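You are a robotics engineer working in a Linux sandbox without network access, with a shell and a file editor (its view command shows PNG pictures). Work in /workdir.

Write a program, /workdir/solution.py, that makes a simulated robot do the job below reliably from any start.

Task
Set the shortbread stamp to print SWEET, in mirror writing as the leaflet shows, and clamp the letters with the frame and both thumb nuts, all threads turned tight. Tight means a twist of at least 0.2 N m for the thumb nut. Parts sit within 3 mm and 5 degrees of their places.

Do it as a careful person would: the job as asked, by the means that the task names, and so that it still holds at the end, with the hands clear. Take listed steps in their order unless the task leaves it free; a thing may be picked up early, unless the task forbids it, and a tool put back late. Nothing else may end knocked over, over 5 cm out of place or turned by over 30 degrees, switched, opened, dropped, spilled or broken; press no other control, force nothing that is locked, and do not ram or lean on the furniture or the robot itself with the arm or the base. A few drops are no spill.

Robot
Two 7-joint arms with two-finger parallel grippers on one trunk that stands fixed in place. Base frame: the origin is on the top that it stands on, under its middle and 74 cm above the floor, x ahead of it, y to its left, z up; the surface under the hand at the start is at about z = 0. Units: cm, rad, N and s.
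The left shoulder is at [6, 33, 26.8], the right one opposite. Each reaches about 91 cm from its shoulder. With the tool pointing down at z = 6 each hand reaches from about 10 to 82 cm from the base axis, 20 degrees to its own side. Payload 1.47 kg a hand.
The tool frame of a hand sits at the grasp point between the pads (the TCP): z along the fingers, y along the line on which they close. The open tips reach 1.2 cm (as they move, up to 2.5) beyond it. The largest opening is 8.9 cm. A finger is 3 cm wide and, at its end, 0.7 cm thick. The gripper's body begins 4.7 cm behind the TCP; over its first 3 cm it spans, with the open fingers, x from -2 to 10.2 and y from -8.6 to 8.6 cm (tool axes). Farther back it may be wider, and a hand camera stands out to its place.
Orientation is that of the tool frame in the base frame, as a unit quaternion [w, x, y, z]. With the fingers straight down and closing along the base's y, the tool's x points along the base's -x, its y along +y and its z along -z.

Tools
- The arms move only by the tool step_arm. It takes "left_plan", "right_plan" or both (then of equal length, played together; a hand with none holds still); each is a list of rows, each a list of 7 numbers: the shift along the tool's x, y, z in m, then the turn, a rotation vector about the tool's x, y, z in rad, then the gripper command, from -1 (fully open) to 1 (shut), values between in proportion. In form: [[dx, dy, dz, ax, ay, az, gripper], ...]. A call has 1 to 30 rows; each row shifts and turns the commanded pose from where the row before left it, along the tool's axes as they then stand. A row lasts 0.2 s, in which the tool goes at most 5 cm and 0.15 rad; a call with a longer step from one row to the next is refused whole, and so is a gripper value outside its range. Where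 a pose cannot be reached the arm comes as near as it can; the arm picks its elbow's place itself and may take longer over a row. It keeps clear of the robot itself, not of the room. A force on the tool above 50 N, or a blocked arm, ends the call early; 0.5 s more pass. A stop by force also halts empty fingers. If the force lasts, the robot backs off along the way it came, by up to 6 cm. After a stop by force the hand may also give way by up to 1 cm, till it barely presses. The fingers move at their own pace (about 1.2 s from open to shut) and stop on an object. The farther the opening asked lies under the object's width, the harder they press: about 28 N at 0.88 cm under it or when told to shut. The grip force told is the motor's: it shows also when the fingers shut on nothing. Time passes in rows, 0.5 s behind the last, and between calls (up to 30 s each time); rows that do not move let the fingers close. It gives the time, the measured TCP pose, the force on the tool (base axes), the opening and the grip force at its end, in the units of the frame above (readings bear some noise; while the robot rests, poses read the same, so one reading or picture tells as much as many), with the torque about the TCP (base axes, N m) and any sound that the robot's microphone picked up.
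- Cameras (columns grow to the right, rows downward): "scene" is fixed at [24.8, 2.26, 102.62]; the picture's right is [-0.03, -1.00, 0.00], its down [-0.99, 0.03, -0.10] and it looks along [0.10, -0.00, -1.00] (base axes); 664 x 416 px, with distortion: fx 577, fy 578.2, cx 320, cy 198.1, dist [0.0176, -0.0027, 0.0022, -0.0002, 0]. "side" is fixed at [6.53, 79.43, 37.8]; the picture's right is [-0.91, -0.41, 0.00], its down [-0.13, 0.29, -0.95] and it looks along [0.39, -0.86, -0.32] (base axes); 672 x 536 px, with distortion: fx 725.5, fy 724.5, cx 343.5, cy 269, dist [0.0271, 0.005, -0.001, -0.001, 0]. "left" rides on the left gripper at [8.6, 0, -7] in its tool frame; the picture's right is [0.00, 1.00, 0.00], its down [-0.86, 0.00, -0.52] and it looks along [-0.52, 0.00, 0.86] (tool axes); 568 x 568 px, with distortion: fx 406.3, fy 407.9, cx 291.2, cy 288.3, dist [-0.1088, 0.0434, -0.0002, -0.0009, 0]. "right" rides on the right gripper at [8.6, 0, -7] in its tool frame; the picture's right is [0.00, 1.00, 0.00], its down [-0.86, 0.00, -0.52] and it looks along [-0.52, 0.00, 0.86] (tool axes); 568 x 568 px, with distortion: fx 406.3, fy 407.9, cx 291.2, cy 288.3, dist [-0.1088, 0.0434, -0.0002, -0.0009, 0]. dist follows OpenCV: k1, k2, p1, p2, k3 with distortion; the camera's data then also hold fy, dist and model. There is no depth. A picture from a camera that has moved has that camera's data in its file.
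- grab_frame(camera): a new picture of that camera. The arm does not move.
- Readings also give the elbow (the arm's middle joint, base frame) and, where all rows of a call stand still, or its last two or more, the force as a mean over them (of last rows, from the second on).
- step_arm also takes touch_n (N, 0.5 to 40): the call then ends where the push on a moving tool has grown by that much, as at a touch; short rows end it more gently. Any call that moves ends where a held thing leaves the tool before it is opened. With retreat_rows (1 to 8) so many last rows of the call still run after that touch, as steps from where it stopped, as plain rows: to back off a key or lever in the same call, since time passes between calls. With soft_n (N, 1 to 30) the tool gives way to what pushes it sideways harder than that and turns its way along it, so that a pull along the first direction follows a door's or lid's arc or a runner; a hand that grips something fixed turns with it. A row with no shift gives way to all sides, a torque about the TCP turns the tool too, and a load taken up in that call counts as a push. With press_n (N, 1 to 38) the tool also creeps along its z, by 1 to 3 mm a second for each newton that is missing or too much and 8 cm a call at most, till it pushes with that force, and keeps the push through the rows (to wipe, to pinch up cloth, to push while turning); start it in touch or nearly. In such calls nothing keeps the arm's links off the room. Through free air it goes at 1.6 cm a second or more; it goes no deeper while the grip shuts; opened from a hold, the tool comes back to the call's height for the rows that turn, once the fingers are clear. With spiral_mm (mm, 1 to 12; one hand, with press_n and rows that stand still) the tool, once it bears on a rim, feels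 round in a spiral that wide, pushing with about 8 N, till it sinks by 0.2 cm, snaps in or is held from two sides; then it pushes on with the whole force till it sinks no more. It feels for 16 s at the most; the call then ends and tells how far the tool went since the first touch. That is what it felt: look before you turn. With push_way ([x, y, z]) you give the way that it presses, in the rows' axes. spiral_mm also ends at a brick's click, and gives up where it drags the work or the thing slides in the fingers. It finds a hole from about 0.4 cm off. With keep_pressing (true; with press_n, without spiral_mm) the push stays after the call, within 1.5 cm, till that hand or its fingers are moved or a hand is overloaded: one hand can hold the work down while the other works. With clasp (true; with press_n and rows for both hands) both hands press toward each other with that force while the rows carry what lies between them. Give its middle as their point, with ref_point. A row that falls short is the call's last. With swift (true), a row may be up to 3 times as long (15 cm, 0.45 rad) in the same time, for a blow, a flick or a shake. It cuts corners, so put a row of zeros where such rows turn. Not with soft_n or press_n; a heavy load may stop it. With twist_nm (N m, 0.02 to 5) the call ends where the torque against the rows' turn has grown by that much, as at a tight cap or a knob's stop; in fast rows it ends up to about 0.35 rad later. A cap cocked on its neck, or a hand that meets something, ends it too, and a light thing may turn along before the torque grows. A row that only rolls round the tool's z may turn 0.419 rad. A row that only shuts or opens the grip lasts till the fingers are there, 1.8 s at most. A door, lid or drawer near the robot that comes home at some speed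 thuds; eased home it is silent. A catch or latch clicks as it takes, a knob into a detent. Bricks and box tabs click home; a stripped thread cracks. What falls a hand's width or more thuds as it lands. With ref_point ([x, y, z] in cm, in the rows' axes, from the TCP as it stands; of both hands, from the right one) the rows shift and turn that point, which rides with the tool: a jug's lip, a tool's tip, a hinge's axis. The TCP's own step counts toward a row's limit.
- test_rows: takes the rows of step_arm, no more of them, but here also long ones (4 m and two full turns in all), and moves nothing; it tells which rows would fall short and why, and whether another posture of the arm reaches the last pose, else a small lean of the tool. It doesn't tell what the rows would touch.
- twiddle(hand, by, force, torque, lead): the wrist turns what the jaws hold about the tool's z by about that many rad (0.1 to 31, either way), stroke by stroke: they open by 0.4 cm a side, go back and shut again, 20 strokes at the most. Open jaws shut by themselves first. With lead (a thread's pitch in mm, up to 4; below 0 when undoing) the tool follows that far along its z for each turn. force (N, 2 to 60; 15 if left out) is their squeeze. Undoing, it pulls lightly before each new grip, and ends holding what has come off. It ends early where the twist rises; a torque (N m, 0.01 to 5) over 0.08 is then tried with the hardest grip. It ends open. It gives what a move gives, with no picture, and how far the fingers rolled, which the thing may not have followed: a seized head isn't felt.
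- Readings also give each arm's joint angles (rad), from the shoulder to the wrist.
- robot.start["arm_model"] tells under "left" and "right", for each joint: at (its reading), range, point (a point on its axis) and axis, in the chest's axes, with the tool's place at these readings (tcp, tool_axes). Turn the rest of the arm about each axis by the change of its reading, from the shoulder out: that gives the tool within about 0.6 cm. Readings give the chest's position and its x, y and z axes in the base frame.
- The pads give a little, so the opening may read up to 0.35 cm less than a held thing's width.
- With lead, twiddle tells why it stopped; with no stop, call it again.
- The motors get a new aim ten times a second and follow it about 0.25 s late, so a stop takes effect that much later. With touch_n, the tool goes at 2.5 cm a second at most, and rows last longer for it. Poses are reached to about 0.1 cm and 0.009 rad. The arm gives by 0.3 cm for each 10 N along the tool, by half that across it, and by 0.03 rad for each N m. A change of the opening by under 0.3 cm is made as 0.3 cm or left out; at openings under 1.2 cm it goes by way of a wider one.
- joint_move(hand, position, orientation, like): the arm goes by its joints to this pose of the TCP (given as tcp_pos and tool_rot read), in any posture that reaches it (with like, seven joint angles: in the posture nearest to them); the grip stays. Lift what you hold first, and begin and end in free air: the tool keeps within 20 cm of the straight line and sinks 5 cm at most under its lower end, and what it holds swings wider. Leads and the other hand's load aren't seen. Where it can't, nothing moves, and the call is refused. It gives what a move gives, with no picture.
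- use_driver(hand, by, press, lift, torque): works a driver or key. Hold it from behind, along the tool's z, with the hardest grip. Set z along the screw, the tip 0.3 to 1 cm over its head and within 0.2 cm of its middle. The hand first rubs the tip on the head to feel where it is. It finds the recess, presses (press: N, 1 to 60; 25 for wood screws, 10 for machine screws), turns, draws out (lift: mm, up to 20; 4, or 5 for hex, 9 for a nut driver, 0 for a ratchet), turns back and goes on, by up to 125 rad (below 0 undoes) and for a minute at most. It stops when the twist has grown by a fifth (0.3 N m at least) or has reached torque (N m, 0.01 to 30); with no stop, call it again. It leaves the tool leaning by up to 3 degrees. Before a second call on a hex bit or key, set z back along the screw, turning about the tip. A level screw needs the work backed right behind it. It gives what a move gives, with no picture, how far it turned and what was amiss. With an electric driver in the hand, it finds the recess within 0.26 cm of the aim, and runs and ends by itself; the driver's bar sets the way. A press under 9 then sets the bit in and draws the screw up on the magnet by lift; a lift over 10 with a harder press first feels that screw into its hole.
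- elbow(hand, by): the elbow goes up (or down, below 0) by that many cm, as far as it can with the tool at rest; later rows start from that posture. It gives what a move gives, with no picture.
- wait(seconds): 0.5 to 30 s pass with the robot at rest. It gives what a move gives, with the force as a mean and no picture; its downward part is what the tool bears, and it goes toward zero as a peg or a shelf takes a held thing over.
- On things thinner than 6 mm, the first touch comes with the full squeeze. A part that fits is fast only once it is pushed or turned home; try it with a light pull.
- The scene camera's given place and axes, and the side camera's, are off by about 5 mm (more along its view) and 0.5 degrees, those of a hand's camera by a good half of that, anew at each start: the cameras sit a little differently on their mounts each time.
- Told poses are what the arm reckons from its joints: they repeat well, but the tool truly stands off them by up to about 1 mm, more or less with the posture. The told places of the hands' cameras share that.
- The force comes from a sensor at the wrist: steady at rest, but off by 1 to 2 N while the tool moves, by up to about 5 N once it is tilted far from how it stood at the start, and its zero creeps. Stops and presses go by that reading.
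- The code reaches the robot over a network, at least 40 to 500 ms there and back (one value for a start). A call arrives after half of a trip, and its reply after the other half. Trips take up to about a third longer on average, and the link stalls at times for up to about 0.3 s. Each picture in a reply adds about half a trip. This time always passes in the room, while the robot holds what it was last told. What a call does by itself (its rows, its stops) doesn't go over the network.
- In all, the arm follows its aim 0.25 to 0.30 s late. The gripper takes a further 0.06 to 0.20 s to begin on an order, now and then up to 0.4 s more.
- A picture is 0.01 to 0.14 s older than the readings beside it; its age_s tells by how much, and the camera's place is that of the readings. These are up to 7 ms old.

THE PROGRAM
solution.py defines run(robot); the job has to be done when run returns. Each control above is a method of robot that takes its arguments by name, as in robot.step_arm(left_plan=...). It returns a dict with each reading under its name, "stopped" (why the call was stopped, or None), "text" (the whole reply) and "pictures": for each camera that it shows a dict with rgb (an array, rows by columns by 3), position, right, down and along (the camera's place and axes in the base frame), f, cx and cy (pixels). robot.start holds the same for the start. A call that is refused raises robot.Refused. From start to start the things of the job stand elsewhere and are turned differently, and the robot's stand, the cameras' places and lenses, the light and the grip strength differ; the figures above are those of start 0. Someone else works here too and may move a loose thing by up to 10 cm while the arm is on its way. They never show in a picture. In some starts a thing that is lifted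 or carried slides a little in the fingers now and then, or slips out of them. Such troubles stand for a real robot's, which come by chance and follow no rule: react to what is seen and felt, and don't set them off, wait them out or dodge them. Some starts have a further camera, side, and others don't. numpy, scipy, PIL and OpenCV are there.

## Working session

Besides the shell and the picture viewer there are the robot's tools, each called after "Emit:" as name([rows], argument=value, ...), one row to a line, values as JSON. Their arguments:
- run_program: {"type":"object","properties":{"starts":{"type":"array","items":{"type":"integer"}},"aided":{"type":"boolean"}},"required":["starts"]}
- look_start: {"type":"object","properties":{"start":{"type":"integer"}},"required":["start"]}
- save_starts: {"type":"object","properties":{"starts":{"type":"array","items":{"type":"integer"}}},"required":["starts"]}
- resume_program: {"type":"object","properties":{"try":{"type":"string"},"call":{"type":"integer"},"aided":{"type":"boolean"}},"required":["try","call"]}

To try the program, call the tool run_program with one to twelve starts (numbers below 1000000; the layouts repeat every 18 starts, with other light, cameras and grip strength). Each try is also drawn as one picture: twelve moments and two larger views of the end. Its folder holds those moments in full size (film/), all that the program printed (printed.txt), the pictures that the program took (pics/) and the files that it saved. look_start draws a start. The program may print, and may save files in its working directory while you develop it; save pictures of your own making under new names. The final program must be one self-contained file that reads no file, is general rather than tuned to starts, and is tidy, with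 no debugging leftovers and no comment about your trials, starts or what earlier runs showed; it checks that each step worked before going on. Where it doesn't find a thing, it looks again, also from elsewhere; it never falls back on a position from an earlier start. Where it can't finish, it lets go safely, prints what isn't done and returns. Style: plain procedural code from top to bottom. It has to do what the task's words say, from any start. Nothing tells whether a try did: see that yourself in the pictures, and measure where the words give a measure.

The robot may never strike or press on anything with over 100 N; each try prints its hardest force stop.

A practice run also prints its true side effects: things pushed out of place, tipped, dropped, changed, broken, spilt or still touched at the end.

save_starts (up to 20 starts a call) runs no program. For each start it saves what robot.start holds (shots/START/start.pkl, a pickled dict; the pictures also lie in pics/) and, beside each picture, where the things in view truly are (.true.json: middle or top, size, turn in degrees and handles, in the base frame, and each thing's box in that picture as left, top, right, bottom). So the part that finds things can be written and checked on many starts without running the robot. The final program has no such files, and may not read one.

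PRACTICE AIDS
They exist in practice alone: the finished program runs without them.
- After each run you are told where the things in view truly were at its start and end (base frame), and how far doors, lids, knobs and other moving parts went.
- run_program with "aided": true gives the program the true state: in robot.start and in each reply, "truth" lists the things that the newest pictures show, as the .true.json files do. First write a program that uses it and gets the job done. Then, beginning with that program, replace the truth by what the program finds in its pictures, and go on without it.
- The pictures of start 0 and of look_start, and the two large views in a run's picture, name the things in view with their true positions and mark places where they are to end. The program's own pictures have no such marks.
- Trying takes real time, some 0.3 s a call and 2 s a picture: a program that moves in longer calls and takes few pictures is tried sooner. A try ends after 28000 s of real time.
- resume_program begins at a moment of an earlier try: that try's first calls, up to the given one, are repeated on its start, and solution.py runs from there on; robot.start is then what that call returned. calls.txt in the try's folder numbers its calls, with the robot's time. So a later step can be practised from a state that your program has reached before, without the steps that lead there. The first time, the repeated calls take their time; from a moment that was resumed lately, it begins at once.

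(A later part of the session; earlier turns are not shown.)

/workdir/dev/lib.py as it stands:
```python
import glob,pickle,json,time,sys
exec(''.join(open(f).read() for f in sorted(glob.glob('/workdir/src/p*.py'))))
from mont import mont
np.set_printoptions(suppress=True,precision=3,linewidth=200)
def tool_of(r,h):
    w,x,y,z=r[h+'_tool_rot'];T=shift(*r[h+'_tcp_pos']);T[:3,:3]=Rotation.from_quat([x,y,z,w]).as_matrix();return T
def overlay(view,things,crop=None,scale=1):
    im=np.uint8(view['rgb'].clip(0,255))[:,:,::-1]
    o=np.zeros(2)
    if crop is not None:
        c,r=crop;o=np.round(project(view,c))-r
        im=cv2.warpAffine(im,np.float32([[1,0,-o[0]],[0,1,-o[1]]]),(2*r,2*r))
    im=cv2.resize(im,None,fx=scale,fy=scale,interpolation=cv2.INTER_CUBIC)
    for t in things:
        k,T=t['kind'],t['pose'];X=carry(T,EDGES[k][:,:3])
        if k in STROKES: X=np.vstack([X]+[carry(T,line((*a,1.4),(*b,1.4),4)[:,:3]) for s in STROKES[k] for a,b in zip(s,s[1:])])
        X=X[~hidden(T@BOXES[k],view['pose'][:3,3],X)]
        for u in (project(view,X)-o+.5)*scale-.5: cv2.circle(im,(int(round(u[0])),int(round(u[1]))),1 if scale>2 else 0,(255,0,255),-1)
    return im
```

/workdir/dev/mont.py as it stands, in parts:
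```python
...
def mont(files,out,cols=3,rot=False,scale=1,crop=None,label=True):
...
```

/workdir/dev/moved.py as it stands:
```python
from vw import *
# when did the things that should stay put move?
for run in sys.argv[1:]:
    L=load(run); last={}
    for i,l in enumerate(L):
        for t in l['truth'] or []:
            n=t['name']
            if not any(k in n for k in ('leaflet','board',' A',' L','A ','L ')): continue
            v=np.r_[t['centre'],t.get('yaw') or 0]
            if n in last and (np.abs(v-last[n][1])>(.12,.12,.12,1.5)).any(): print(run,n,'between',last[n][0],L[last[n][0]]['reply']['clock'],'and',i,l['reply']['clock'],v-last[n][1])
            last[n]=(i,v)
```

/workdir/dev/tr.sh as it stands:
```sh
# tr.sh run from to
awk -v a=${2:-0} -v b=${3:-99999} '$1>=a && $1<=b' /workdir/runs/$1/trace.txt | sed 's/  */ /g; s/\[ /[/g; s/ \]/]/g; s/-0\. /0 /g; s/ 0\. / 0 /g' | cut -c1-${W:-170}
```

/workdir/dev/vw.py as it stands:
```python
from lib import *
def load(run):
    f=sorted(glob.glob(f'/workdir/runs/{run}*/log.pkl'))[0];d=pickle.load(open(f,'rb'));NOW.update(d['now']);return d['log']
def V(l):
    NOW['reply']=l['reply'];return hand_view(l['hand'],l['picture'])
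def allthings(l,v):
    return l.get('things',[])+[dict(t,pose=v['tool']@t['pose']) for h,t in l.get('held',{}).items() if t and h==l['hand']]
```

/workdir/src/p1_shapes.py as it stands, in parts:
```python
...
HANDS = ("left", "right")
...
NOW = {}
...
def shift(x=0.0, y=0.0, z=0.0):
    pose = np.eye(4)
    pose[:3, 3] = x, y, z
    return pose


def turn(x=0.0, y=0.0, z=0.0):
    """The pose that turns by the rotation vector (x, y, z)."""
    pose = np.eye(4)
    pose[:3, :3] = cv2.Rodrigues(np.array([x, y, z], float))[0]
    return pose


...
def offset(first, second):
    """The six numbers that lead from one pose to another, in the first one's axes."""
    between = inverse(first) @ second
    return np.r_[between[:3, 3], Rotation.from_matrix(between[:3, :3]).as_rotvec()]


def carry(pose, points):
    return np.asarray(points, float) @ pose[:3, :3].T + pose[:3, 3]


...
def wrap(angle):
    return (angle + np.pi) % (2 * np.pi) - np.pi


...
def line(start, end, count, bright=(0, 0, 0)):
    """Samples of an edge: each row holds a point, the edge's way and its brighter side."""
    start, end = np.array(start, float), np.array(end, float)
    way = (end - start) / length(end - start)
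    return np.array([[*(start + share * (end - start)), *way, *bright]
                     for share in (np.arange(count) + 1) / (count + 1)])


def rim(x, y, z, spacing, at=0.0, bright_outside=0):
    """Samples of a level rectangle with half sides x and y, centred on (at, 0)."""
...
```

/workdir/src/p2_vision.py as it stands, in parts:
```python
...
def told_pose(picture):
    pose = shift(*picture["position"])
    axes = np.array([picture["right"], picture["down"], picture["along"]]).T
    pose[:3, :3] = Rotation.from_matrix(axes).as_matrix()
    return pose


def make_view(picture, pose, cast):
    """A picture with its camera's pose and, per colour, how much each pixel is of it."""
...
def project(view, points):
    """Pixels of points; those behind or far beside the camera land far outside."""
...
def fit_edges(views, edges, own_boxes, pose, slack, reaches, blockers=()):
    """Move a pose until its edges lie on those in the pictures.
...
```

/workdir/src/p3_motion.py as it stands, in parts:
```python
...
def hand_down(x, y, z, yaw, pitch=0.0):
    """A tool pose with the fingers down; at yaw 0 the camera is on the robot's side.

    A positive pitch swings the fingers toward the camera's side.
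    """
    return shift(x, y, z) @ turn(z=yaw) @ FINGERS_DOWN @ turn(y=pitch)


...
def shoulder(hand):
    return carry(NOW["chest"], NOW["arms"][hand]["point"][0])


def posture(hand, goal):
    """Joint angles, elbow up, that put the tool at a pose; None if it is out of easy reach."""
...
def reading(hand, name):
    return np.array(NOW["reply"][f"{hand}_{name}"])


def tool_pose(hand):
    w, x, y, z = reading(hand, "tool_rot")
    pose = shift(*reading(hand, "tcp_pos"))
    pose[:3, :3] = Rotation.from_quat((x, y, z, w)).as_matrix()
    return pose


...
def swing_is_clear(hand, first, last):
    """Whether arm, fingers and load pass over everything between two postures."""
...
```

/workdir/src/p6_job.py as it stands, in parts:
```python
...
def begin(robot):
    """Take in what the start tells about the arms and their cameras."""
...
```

View /workdir/dev/m1.png

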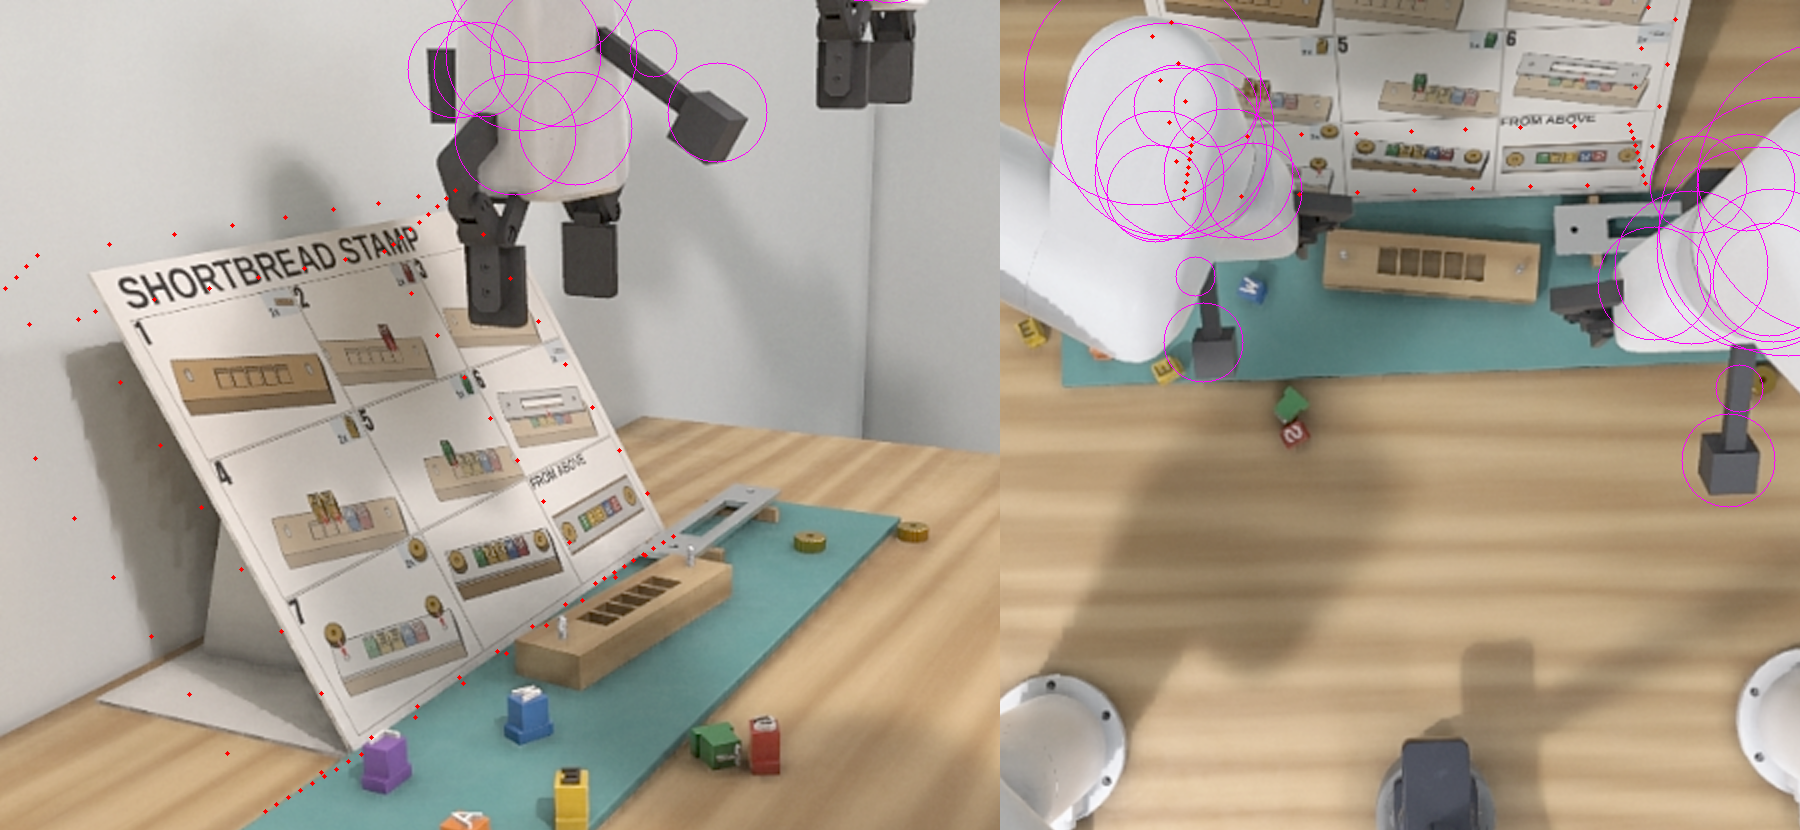

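```bash
cd /workdir/dev; cat > t24.py <<'E'
from vw import *
ims=[]
for n in (0,1,3,5,9,12,17,7,10):
    s=pickle.load(open(f'/workdir/shots/{n}/start.pkl','rb'))
    if 'side' not in s['pictures']: continue
    t=[t for t in json.load(open(glob.glob(f'/workdir/shots/{n}/pics/*side.true.json')[0])) if 'leaflet' in t['name']]
    if not t: continue
    t=t[0];B=shift(*t['centre'][:2],0.8)@turn(z=np.radians(t['yaw']))@shift(0,-17.65)
    p=s['pictures']['side'];v=make_view(p,told_pose(p),(0,0));im=np.uint8(255*(p['rgb'][:,:,::-1]/255.)**.7).copy()
    for a,c in ((1.10,(0,0,255)),):
        T=B@shift(0,8,-.8)@turn(x=a)@shift(0,26.5/np.sin(a)/2)
        for u in project(v,carry(T,rim(21,26.5/np.sin(a)/2,0,2)[:,:3])): cv2.circle(im,(int(u[0]),int(u[1])),1,c,-1)
    ims.append(im[:450])
mont(ims[:3],'m1.png',cols=3)
E
python t24.py
```

```text
Traceback (most recent call last):
  File "/workdir/dev/t24.py", line 6, in <module>
    t=[t for t in json.load(open(glob.glob(f'/workdir/shots/{n}/pics/*side.true.json')[0])) if 'leaflet' in t['name']]
                                                                                                            ~^^^^^^^^
TypeError: string indices must be integers, not 'str'
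```

View /workdir/dev/m1.png

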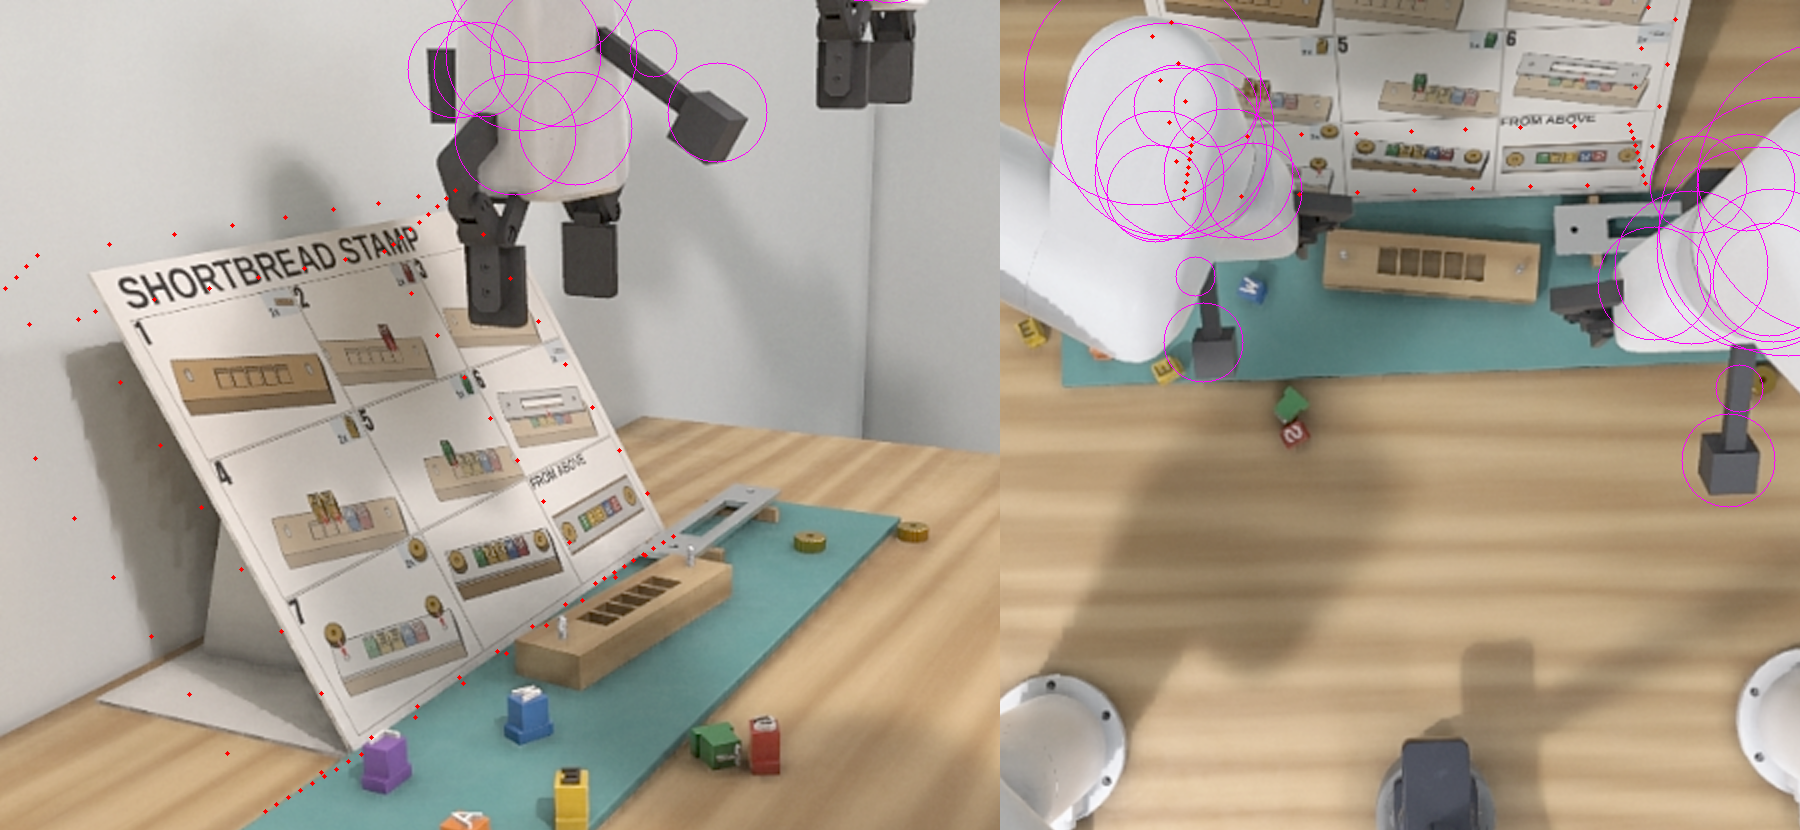

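```bash
cd /workdir/dev; cat > t24.py <<'E'
from vw import *
ims=[]
for run in ('014_start0','015_start5','015_start17','015_start12'):
    L=load(run);vs=[V(l) for l in L[:7]]
    E=np.vstack([line((x,0,0),(x,29.7,0),40) for x in (-21,21)]+[line((-21,29.7,0),(21,29.7,0),40)])
    best=max((fit_edges(vs,E,(),NOW['board']@shift(0,8,-.8)@turn(x=a),(.3,.5,.5,.1,.003,.003),(10,6,4,2,2)) for a in np.arange(.95,1.25,.03)),key=lambda f:f[2])
    print(run,offset(NOW['board'],best[0]),best[1:])
    if not ims:
        for v in vs[:3]:
            im=overlay(v,[]).copy()
            for u in project(v,carry(best[0],E[:,:3])): cv2.circle(im,(int(u[0]),int(u[1])),1,(0,0,255),-1)
            ims.append(im)
mont(ims,'m1.png',cols=3)
E
python t24.py
```

```text
014_start0 [ 0.061  7.844 -0.737  1.047 -0.001 -0.001] (0.9663865546218487, 115)
015_start5 [-0.189  7.788 -0.649  1.041  0.002 -0.001] (0.8522727272727273, 75)
015_start17 [-0.085  8.089 -0.849  1.066 -0.001 -0.   ] (0.6625, 53)
015_start12 [ 0.017  7.782 -0.643  1.048 -0.002 -0.001] (0.9411764705882353, 80)
```

View /workdir/dev/m1.png

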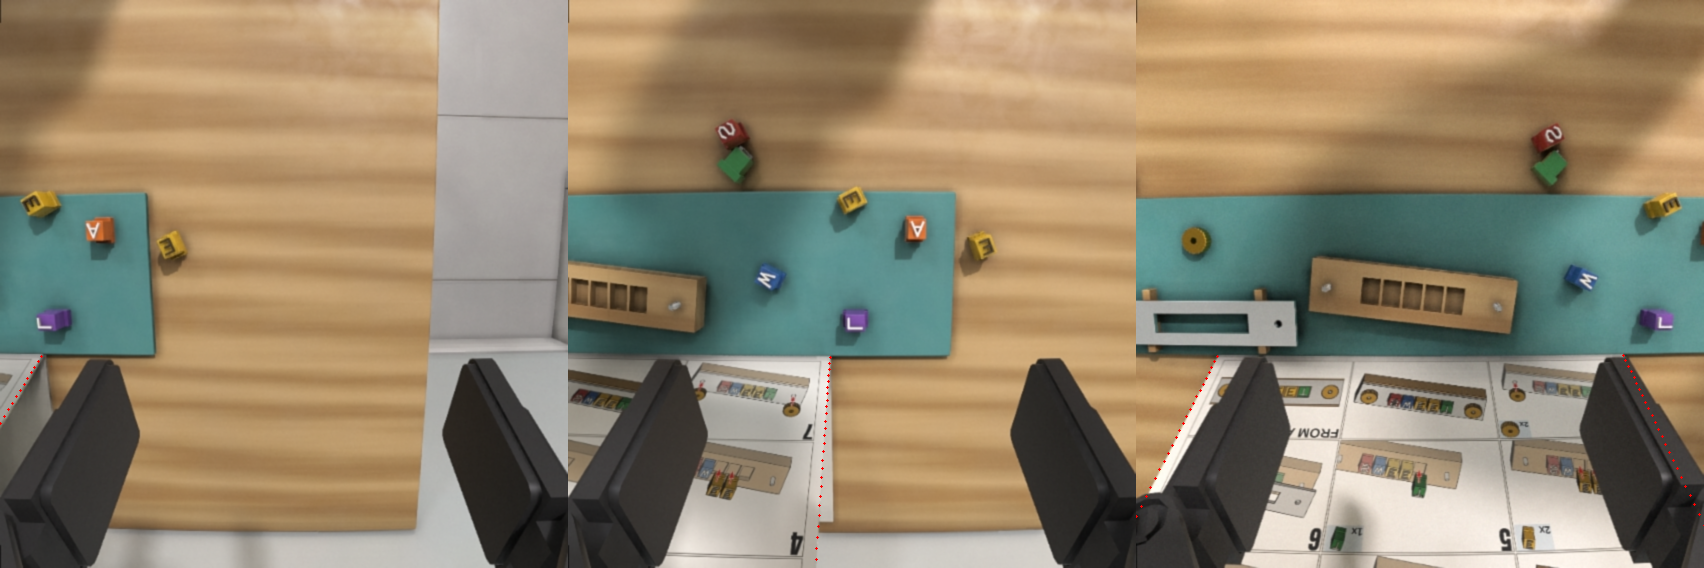

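```bash
cd /workdir; W=560 sh dev/tr.sh 015_start13 | head -30; echo; W=560 sh dev/tr.sh 015_start11 | grep -v "track\|check_hold" | head -50
```

```text
42.0 survey #4 block [40. 11.3 3. -171.3 0.3] 0.00; frame [49.8 -7. 2.4 -89.9 0.7] 0.00; E [35.9 27.3 1.6 -170.7 90.] 0.02; S [36.2 34.3 2.2 10.3 0.] 0.06; T [49.4 54.4 1.4 58.8 0.] 0.06; L [49.5 37.9 2.2 -0.4 0.] 0.06; W [36. 48.6 1.4 154.6 0.] 0.06; A [41. 43.3 2.2 -91.6 0.] 0.10; nut [40.9 0.2 1.4 6.3 0.] 0.04; E [30.4 19.2 1.4 -112.3 0.] 0.15; nut [44.7 -8.2 1.4 -1.7 0.] 0.05
74.3 inspect_plate #6 block [39.93 11.32 3.15 -171.38 0.87]
84.8 track #7 True 0.97 [0.01 0.09 -0.03 0 0 0.03]
84.8 sight #7 [0.01 0.09 -0.03 0 0 0.03]
92.8 take left block gap 5.01 27.0 [0. 0 0.59] q7 0.738
98.7 check_hold #8 [-0.01 -0.01 0 0.35 -0.54 0.19]
107.6 put_down left [44.5 16.41 3.2 89.98 0.]
115.8 inspect_plate #10 block [44.58 16.42 3.16 89.92 0.47]
128.0 find #12 S [36.1 34.1 1.4 12.7 0.] 0.14 True 
139.5 sight #13 [0 0.06 0 0 0 -0.89]
147.0 take left S gap 1.8 25.7 [-0.8 0 2.38] q7 0.182
148.1 > ['line_up'] joint_move stopped (left hand): the held thing left the tool
151.2 SETBACK insert/line_up the S tile slipped out of the fingers
195.1 survey #18 block [44.5 16.5 3.2 -90.1 0.8] 0.00; frame [49.7 -7.3 2.5 -90. 0.5] 0.00; E [35.9 27.5 1.6 126.3 90.] 0.02; L [49.5 37.9 2.2 -1.4 0.] 0.04; T [49.5 54.3 1.4 58.9 0.] 0.06; W [36. 48.5 1.4 153.7 0.] 0.05; A [41. 43.3 2.2 -90.7 0.] 0.08; E [30.3 19.2 1.4 -112.7 0.] 0.12; nut [40.8 0.1 1.4 3.3 0.] 0.05; nut [44.6 -8.1 1.4 -3.3 0.] 0.03
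218.1 inspect_plate #20 block [44.54 16.4 3.13 -90.06 0.58]
218.1 SETBACK find no S tile is to be seen
309.3 survey #35 block [44.6 16.4 3.2 -90. 1.9] 0.00; frame [49.6 -7.2 2.4 -90. 0.8] 0.00; E [35.9 27.2 1.6 126.6 90.] 0.02; E [30.5 19.3 1.4 -112.3 0.] 0.09; T [49.5 54.4 1.4 59.2 0.] 0.07; L [49.6 37.9 2.2 0.4 0.] 0.04; W [36. 48.6 1.4 154.8 0.] 0.06; A [41. 43.4 2.2 -90.9 0.] 0.11; nut [40.8 0.2 1.4 2.8 0.] 0.05; nut [44.6 -8.4 1.4 2.4 0.] 0.04
338.2 inspect_plate #37 block [44.61 16.4 3.16 -90.06 0.96]
338.2 SETBACK find no S tile is to be seen
338.2 real 510 cpu 64

50.0 survey #4 block [38.3 8.4 3.1 -1.2 0.5] 0.00; frame [49.4 -11.4 2.8 -89.9 2.5] 0.00; E [34.8 22.6 0.8 82.4 90.] 0.04; E [57.9 38.1 0.8 -155.3 90.] 0.04; T [30.4 23.1 1.4 -90.8 0.] 0.12; S [45.2 23. 2.2 56.7 0.] 0.07; L [49.3 33.5 2.2 -1.6 0.] 0.06; W [31.2 42.1 1.4 129.4 0.] 0.10; A [40.7 38.9 2.2 -90.8 0.] 0.13; nut [41.1 -16.3 1.4 -0.4 0.] 0.02; nut [38.4 -25. 0.5 0.1 0.] 0.03
86.4 inspect_plate #6 block [38.28 8.43 3.12 -1.17 0.16]
95.8 sight #7 [0.02 -0.02 0.01 0 0. -0.06]
105.1 take left block gap 5.0 27.4 [0. 0 0.59] q7 -2.508
122.5 put_down left [40.23 5.99 3.2 89.98 0.]
133.4 inspect_plate #10 block [40.24 5.99 3.18 90.16 0.25]
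141.1 find #12 S [45.3 23.1 2.2 57.3 0.] 0.15 True 
156.9 SETBACK take/sight the S tile has moved
210.0 survey #18 block [40.2 6. 3.2 -89.9 0.1] 0.00; frame [49.4 -11.5 2.5 -90. 3.] 0.00; E [57.9 38.1 0.8 -156.5 90.] 0.03; L [49.3 33.5 2.2 -2.6 0.] 0.06; W [31.2 42.1 1.4 125.8 0.] 0.11; A [40.7 39. 2.2 -90. 0.] 0.08; E [34.9 22.6 0.8 -97.2 90.] 0.04; T [30.5 23.1 1.4 -89.4 0.] 0.16; S [45.4 15.6 2.2 51.8 0.] 0.10; nut [41. -16.3 1.4 1.4 0.] 0.04; nut [38.4 -25. 0.5 8.7 0.] 0.02
237.9 inspect_plate #20 block [40.24 5.98 3.17 -89.86 0.49]
245.8 find #22 S [45.4 15.7 2.2 53. 0.] 0.17 True 
259.9 sight #23 [-0.06 0.04 0 0. 0 -0.41]
269.5 take left S gap 1.8 25.3 [-0.8 0 2.38] q7 1.316
284.0 > ['feel_in'] step_arm pressed
287.7 feel_in True [-0.1 0.05 -0.01 -0.17 -0.33 -0.17]
305.2 find #26 S [40.3 2. 3.9 89.2 1.3] 0.10 False [0.03 -0.06 0.11]
323.9 find #28 W [31.2 42.1 1.4 128.3 0.] 0.09 True 
338.9 sight #29 [-0.03 -0.02 0 0. 0 0.37]
347.9 take left W gap 1.8 24.0 [-0.8 0 2.38] q7 -1.203
364.7 > ['feel_in'] step_arm pressed
368.4 feel_in True [-0.02 0.06 0.03 0 -0.07 0.1]
385.9 find #32 W [40.3 4. 3.9 -90. 0.9] 0.11 False [0.01 -0.05 0.13]
399.3 find #34 E [34.8 22.7 0.8 147.6 90.] 0.03 True 
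420.8 sight #35 [0. 0.08 -0.07 -3.81 0 0.]
427.8 SETBACK relay/take the fingers did not shut on the E tile as they should
475.9 survey #40 block [40.2 5.9 3.3 -89.6 0.5] 0.00; frame [49.4 -11.4 2.6 -89.8 1.8] 0.00; E [34.7 22.6 0.8 -98. 90.] 0.04; E [57.9 38.1 0.8 141.3 90.] 0.03; T [30.4 23.1 1.4 -88.4 0.] 0.12; L [49.3 33.5 2.2 -1.5 0.] 0.06; A [40.7 39. 2.2 -92.1 0.] 0.15; nut [41. -16.4 1.4 -1.5 0.] 0.02; nut [38.4 -24.9 0.5 6.4 0.] 0.06
498.6 inspect_plate #42 block [40.32 5.95 3.18 -89.69 1.25]
513.5 find #44 E [34.8 22.6 0.8 146.6 90.] 0.03 True 
535.2 sight #45 [0. 0.1 -0.05 -3.21 0 0.]
542.1 SETBACK relay/take the fingers did not shut on the E tile as they should
584.9 survey #50 block [40.3 6. 3.3 -89.7 0.4] 0.00; frame [49.4 -11.6 2.6 -89.8 2.6] 0.00; E [34.7 22.4 0.8 -35.1 90.] 0.04; E [57.9 38. 0.8 -155.5 90.] 0.03; T [30.5 23.1 1.4 -88.6 0.] 0.13; L [49.3 33.5 2.2 1.5 0.] 0.05; A [40.8 38.9 2.2 -91.4 0.] 0.15; nut [38.4 -24.6 1.4 -8.6 0.] 0.02; nut [41.1 -16.5 1.4 -2.1 0.] 0.02
611.5 inspect_plate #52 block [40.31 5.93 3.16 -89.71 1.19]
620.0 find #54 E [34.7 22.6 0.8 146. 90.] 0.03 True 
641.5 sight #55 [0. 0.07 -0.07 -3.71 0 0.]
648.5 SETBACK relay/take the fingers did not shut on the E tile as they should
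648.5 real 906 cpu 131
```

```bash
cd /workdir/dev; cat > t25.py <<'E'
from vw import *
class R: pass
for n in list(range(18))+[37,56,75,94,113,132,151,170,189,208,227,246,265,284,303,322,341]:
    r=R();r.start=pickle.load(open(f'/workdir/shots/{n}/start.pkl','rb'));calibrate=lambda p,t,g:(t,0);begin(r)
    o=[]
    for h in HANDS:
        x,y,_=shoulder(h);g=hand_down(x+20,y+19*np.sign(y),28,1.2*np.sign(y),.3);a,b=posture(h,tool_pose(h)),posture(h,g)
        q=reading(h,'joint angles')
        if a is not None: a[6]=q[6]+wrap(a[6]-q[6])
        o+=[tool_pose(h)[:3,3].round(),q[6],None if a is None else swing_is_clear(h,a,b),b[6].round(2)]
    if n==14 or not(o[2] and o[6]) or n<3: print(n,*o,shoulder('left'),reading('left','joint angles'))
E
python t25.py
```

```text
0 [44. 13. 26.] -2.63 True -2.81 [ 36. -15.  36.] -2.443 True -2.81 [ 6.033 33.018 26.81 ] [ 0.745 -0.15  -0.25   2.096 -0.04   1.19  -2.63 ]
1 [43. 39. 27.] 2.84 True -2.81 [51. -2. 27.] -2.452 True -2.81 [ 6.   33.01 26.79] [-0.611 -0.389  0.384  2.271  0.152  1.236  2.84 ]
2 [40. 32. 27.] -2.628 True -2.81 [ 45. -11.  27.] -2.627 True -2.81 [ 6.003 33.018 26.79 ] [ 1.058 -0.745 -0.794  2.349 -0.513  1.393 -2.628]
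14 [ 7. 73. 31.] 1.599 False -2.81 [39.  6. 28.] -2.265 True -2.81 [ 6.01 33.   26.79] [-1.513 -0.267 -0.033  2.086 -0.009  1.323  1.599]
```

```bash
cd /workdir/dev; cat > t26.py <<'E'
from vw import *
L=load('015_start11');ims=[]
for i in (33,34,35):
    l=L[i];v=V(l);ims.append(overlay(v,L[35]['things'],(np.array([34.8,22.7,.8]),75),3))
l=L[35];print([t for t in l['truth'] if abs(t['centre'][1]-22.7)<1]);print(v['tool'],l['hand'],l['reply'][l['hand']+'_finger_gap']);print([t for t in l['things'] if t['kind']=='E'][-1],NOW['board'])
L=load('015_start13')
for i in (16,19,20):
    l=L[i];v=V(l);ims.append(overlay(v,l['things'],(np.array([52.4,10.8,1.6]),75),3))
mont(ims,'m1.png',cols=3)
E
python t26.py; awk '$2>419 && $2<431' ../runs/015_start11/calls.txt
```

```text
[{'name': 'yellow letter tile', 'centre': [34.8, 22.7, 0.8], 'size': [1.6, 2.4, 2.8], 'yaw': 142.0, 'tilt': 90, 'foot_top_z': [0.0, 1.6]}, {'name': 'green letter tile', 'centre': [30.6, 23.2, 1.4], 'size': [1.6, 2.4, 2.8], 'yaw': -89.0, 'tilt': 0, 'foot_top_z': [0.0, 2.8]}]
[[ 0.722 -0.536 -0.438 35.   ]
 [-0.458 -0.844  0.279 22.6  ]
 [-0.519 -0.001 -0.855  6.61 ]
 [ 0.     0.     0.     1.   ]] left 2.76
{'kind': 'E', 'pose': array([[-0.   , -0.536, -0.844, 34.846],
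       [ 0.   , -0.844,  0.536, 22.697],
       [-1.   ,  0.   ,  0.   ,  0.8  ],
       [ 0.   ,  0.   ,  0.   ,  1.   ]]), 'misfit': np.float64(0.030475257404306955), 'level': True} [[-0.     1.     0.    45.232]
 [-1.    -0.    -0.     9.99 ]
 [-0.    -0.     1.     0.8  ]
 [ 0.     0.     0.     1.   ]]
164 419.5 s step_arm
165 420.8 s wait
166 421.2 s grab_frame
167 422.9 s step_arm
168 426.3 s step_arm
169 427.8 s step_arm
170 429.2 s step_arm
```

View /workdir/dev/m1.png

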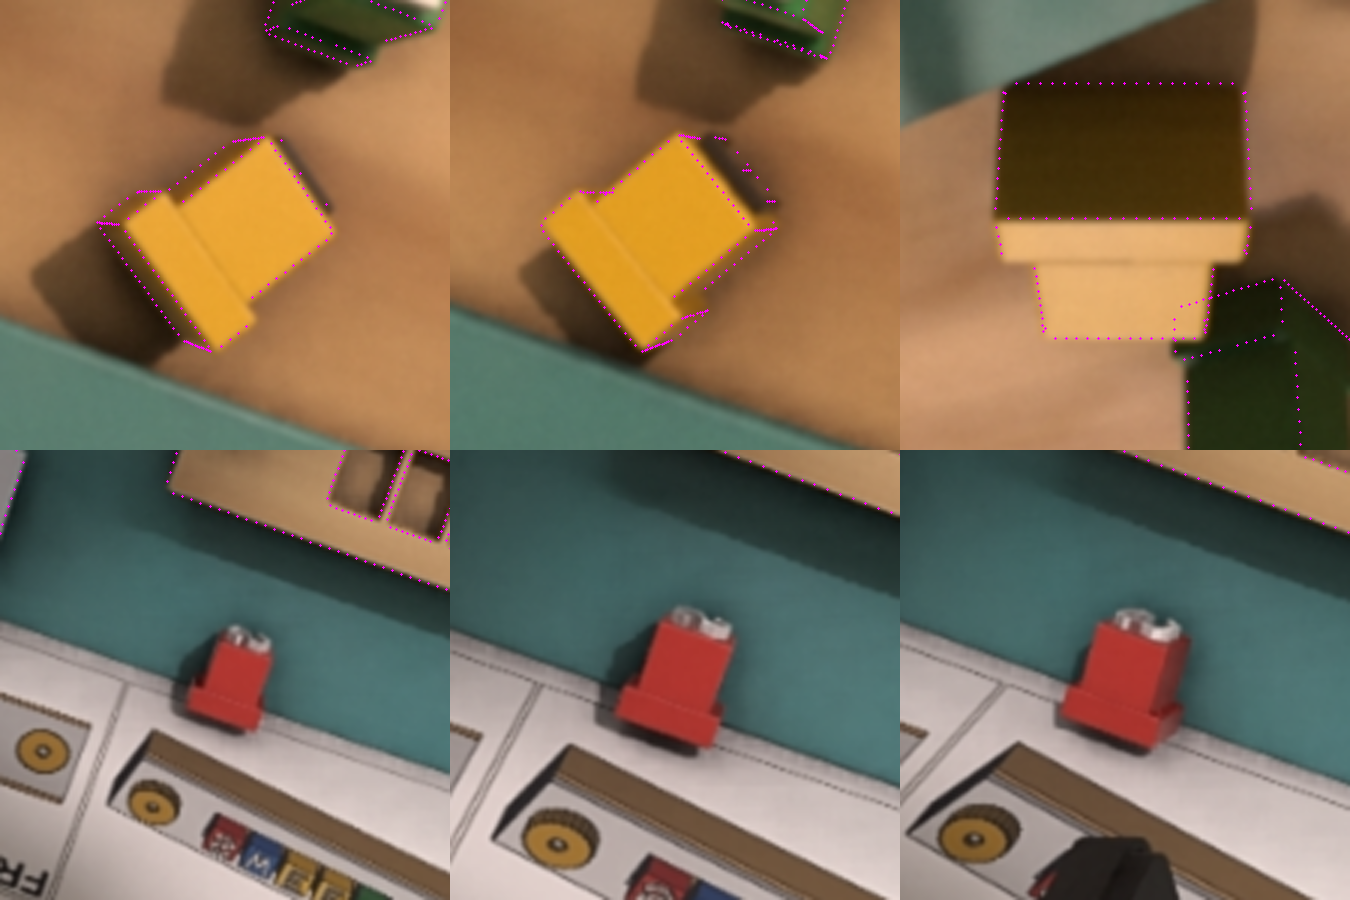

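```bash
cd /workdir/dev; sed -i "s/' A',' L','A ','L '/'orange','purple'/" moved.py; python moved.py $(ls ../runs | grep '^01[345]') | grep -v leaflet; cat t10.py; cd ..; W=250 sh dev/tr.sh 015_start4 280 345;  W=250 sh dev/tr.sh 015_start8 0 125 | cut -c1-500
```

```text
014_start0 orange letter tile between 96 1280.0 and 97 1297.9 [ 0.2 -0.1  0.1  6. ]
015_start9 orange letter tile between 8 95.6 and 9 107.0 [-0.2 -0.5  0.  22. ]
from vw import *
L=load('013');l=L[31];NOW['reply']=l['reply'];NOW['things']=l['things'];NOW['failures']=0
E=min(things_of('E'),key=lambda t:t['pose'][2,2]);print(E['pose'])
seat=STEPS[2][1]
def P(p): return np.r_[p[:3, 3], np.degrees([heading(p), lean(p)])].round(1)
def take(h,t,g): T=tool_for(t['pose'],g);print('  take',h,g['width'],g['pose'][:3,3].round(2),'pitch',round(np.arctan2(T[2,0],-T[2,2]),2),end=' ');NOW['g']=g
def put_down(h,p): T=letting_go(p,NOW['g']);print('put',P(p),'pitch',round(np.arctan2(T[2,0],-T[2,2]),2),'tip',corners(T@finger_boxes(1.7))[...,2].min().round(2),posture(h,T).round(1),end=' ');E['pose']=p
import lib;lib.take=take;lib.put_down=put_down
for r in range(1,6):
  for yaw in angles(5):
    E['pose']=resting('E',shift(40,26)@turn(z=yaw)@RESTS[r]);print(r,round(yaw,1),end='')
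    for k in range(3):
        t0=time.time()
        try: relay(E,lambda p:direct_way(E,p,seat) is not None)
        except Setback as e: print(e);break
        print(round(time.time()-t0,1))
        if lean(E['pose'])<.1: break
298.6 find #24 W [45.1 47.9 2.2 -53.8 0.] 0.11 True 
313.9 sight #25 [-0.01 0.03 0 0 0 -0.24]
323.3 take left W gap 1.79 24.7 [0.8 0 2.38] q7 1.852
331.2 check_hold #26 [-0.01 0 -0.02 0.05 0.97 -0.16]
331.2 track #26 True 0.99 [0. 0.03 -0.02 0 0 0.01]
331.2 SETBACK insert/line_up something is in the way on the block
54.3 survey #4 block [36.1 10.6 3.9 -175.7 4.6] 0.00; frame [49.4 -2.2 3.4 -90.1 4.1] 0.00; E [41. 20.8 2.2 -160.7 0.] 0.03; T [32. 29.7 1.4 -160.1 0.] 0.07; E [50.2 48.7 2.2 6.6 0.] 0.06; L [49.5 42.8 2.2 0.6 0.] 0.08; W [34.1 46.8 1.4 -113.6 0.] 0.
92.0 inspect_plate #6 block [36.06 10.62 3.94 -175.7 4.67]
104.9 track #7 True 0.84 [-0.32 -1.02 -0.05 0 0 -0.01]
104.9 sight #7 [-0.32 -1.02 -0.05 0 0 -0.01]
107.9 > ['reach_round'] step_arm stopped in row 12 (left hand): touch
111.3 SETBACK lay_block/relay/take/reach_round the fingers met something on their way down
```

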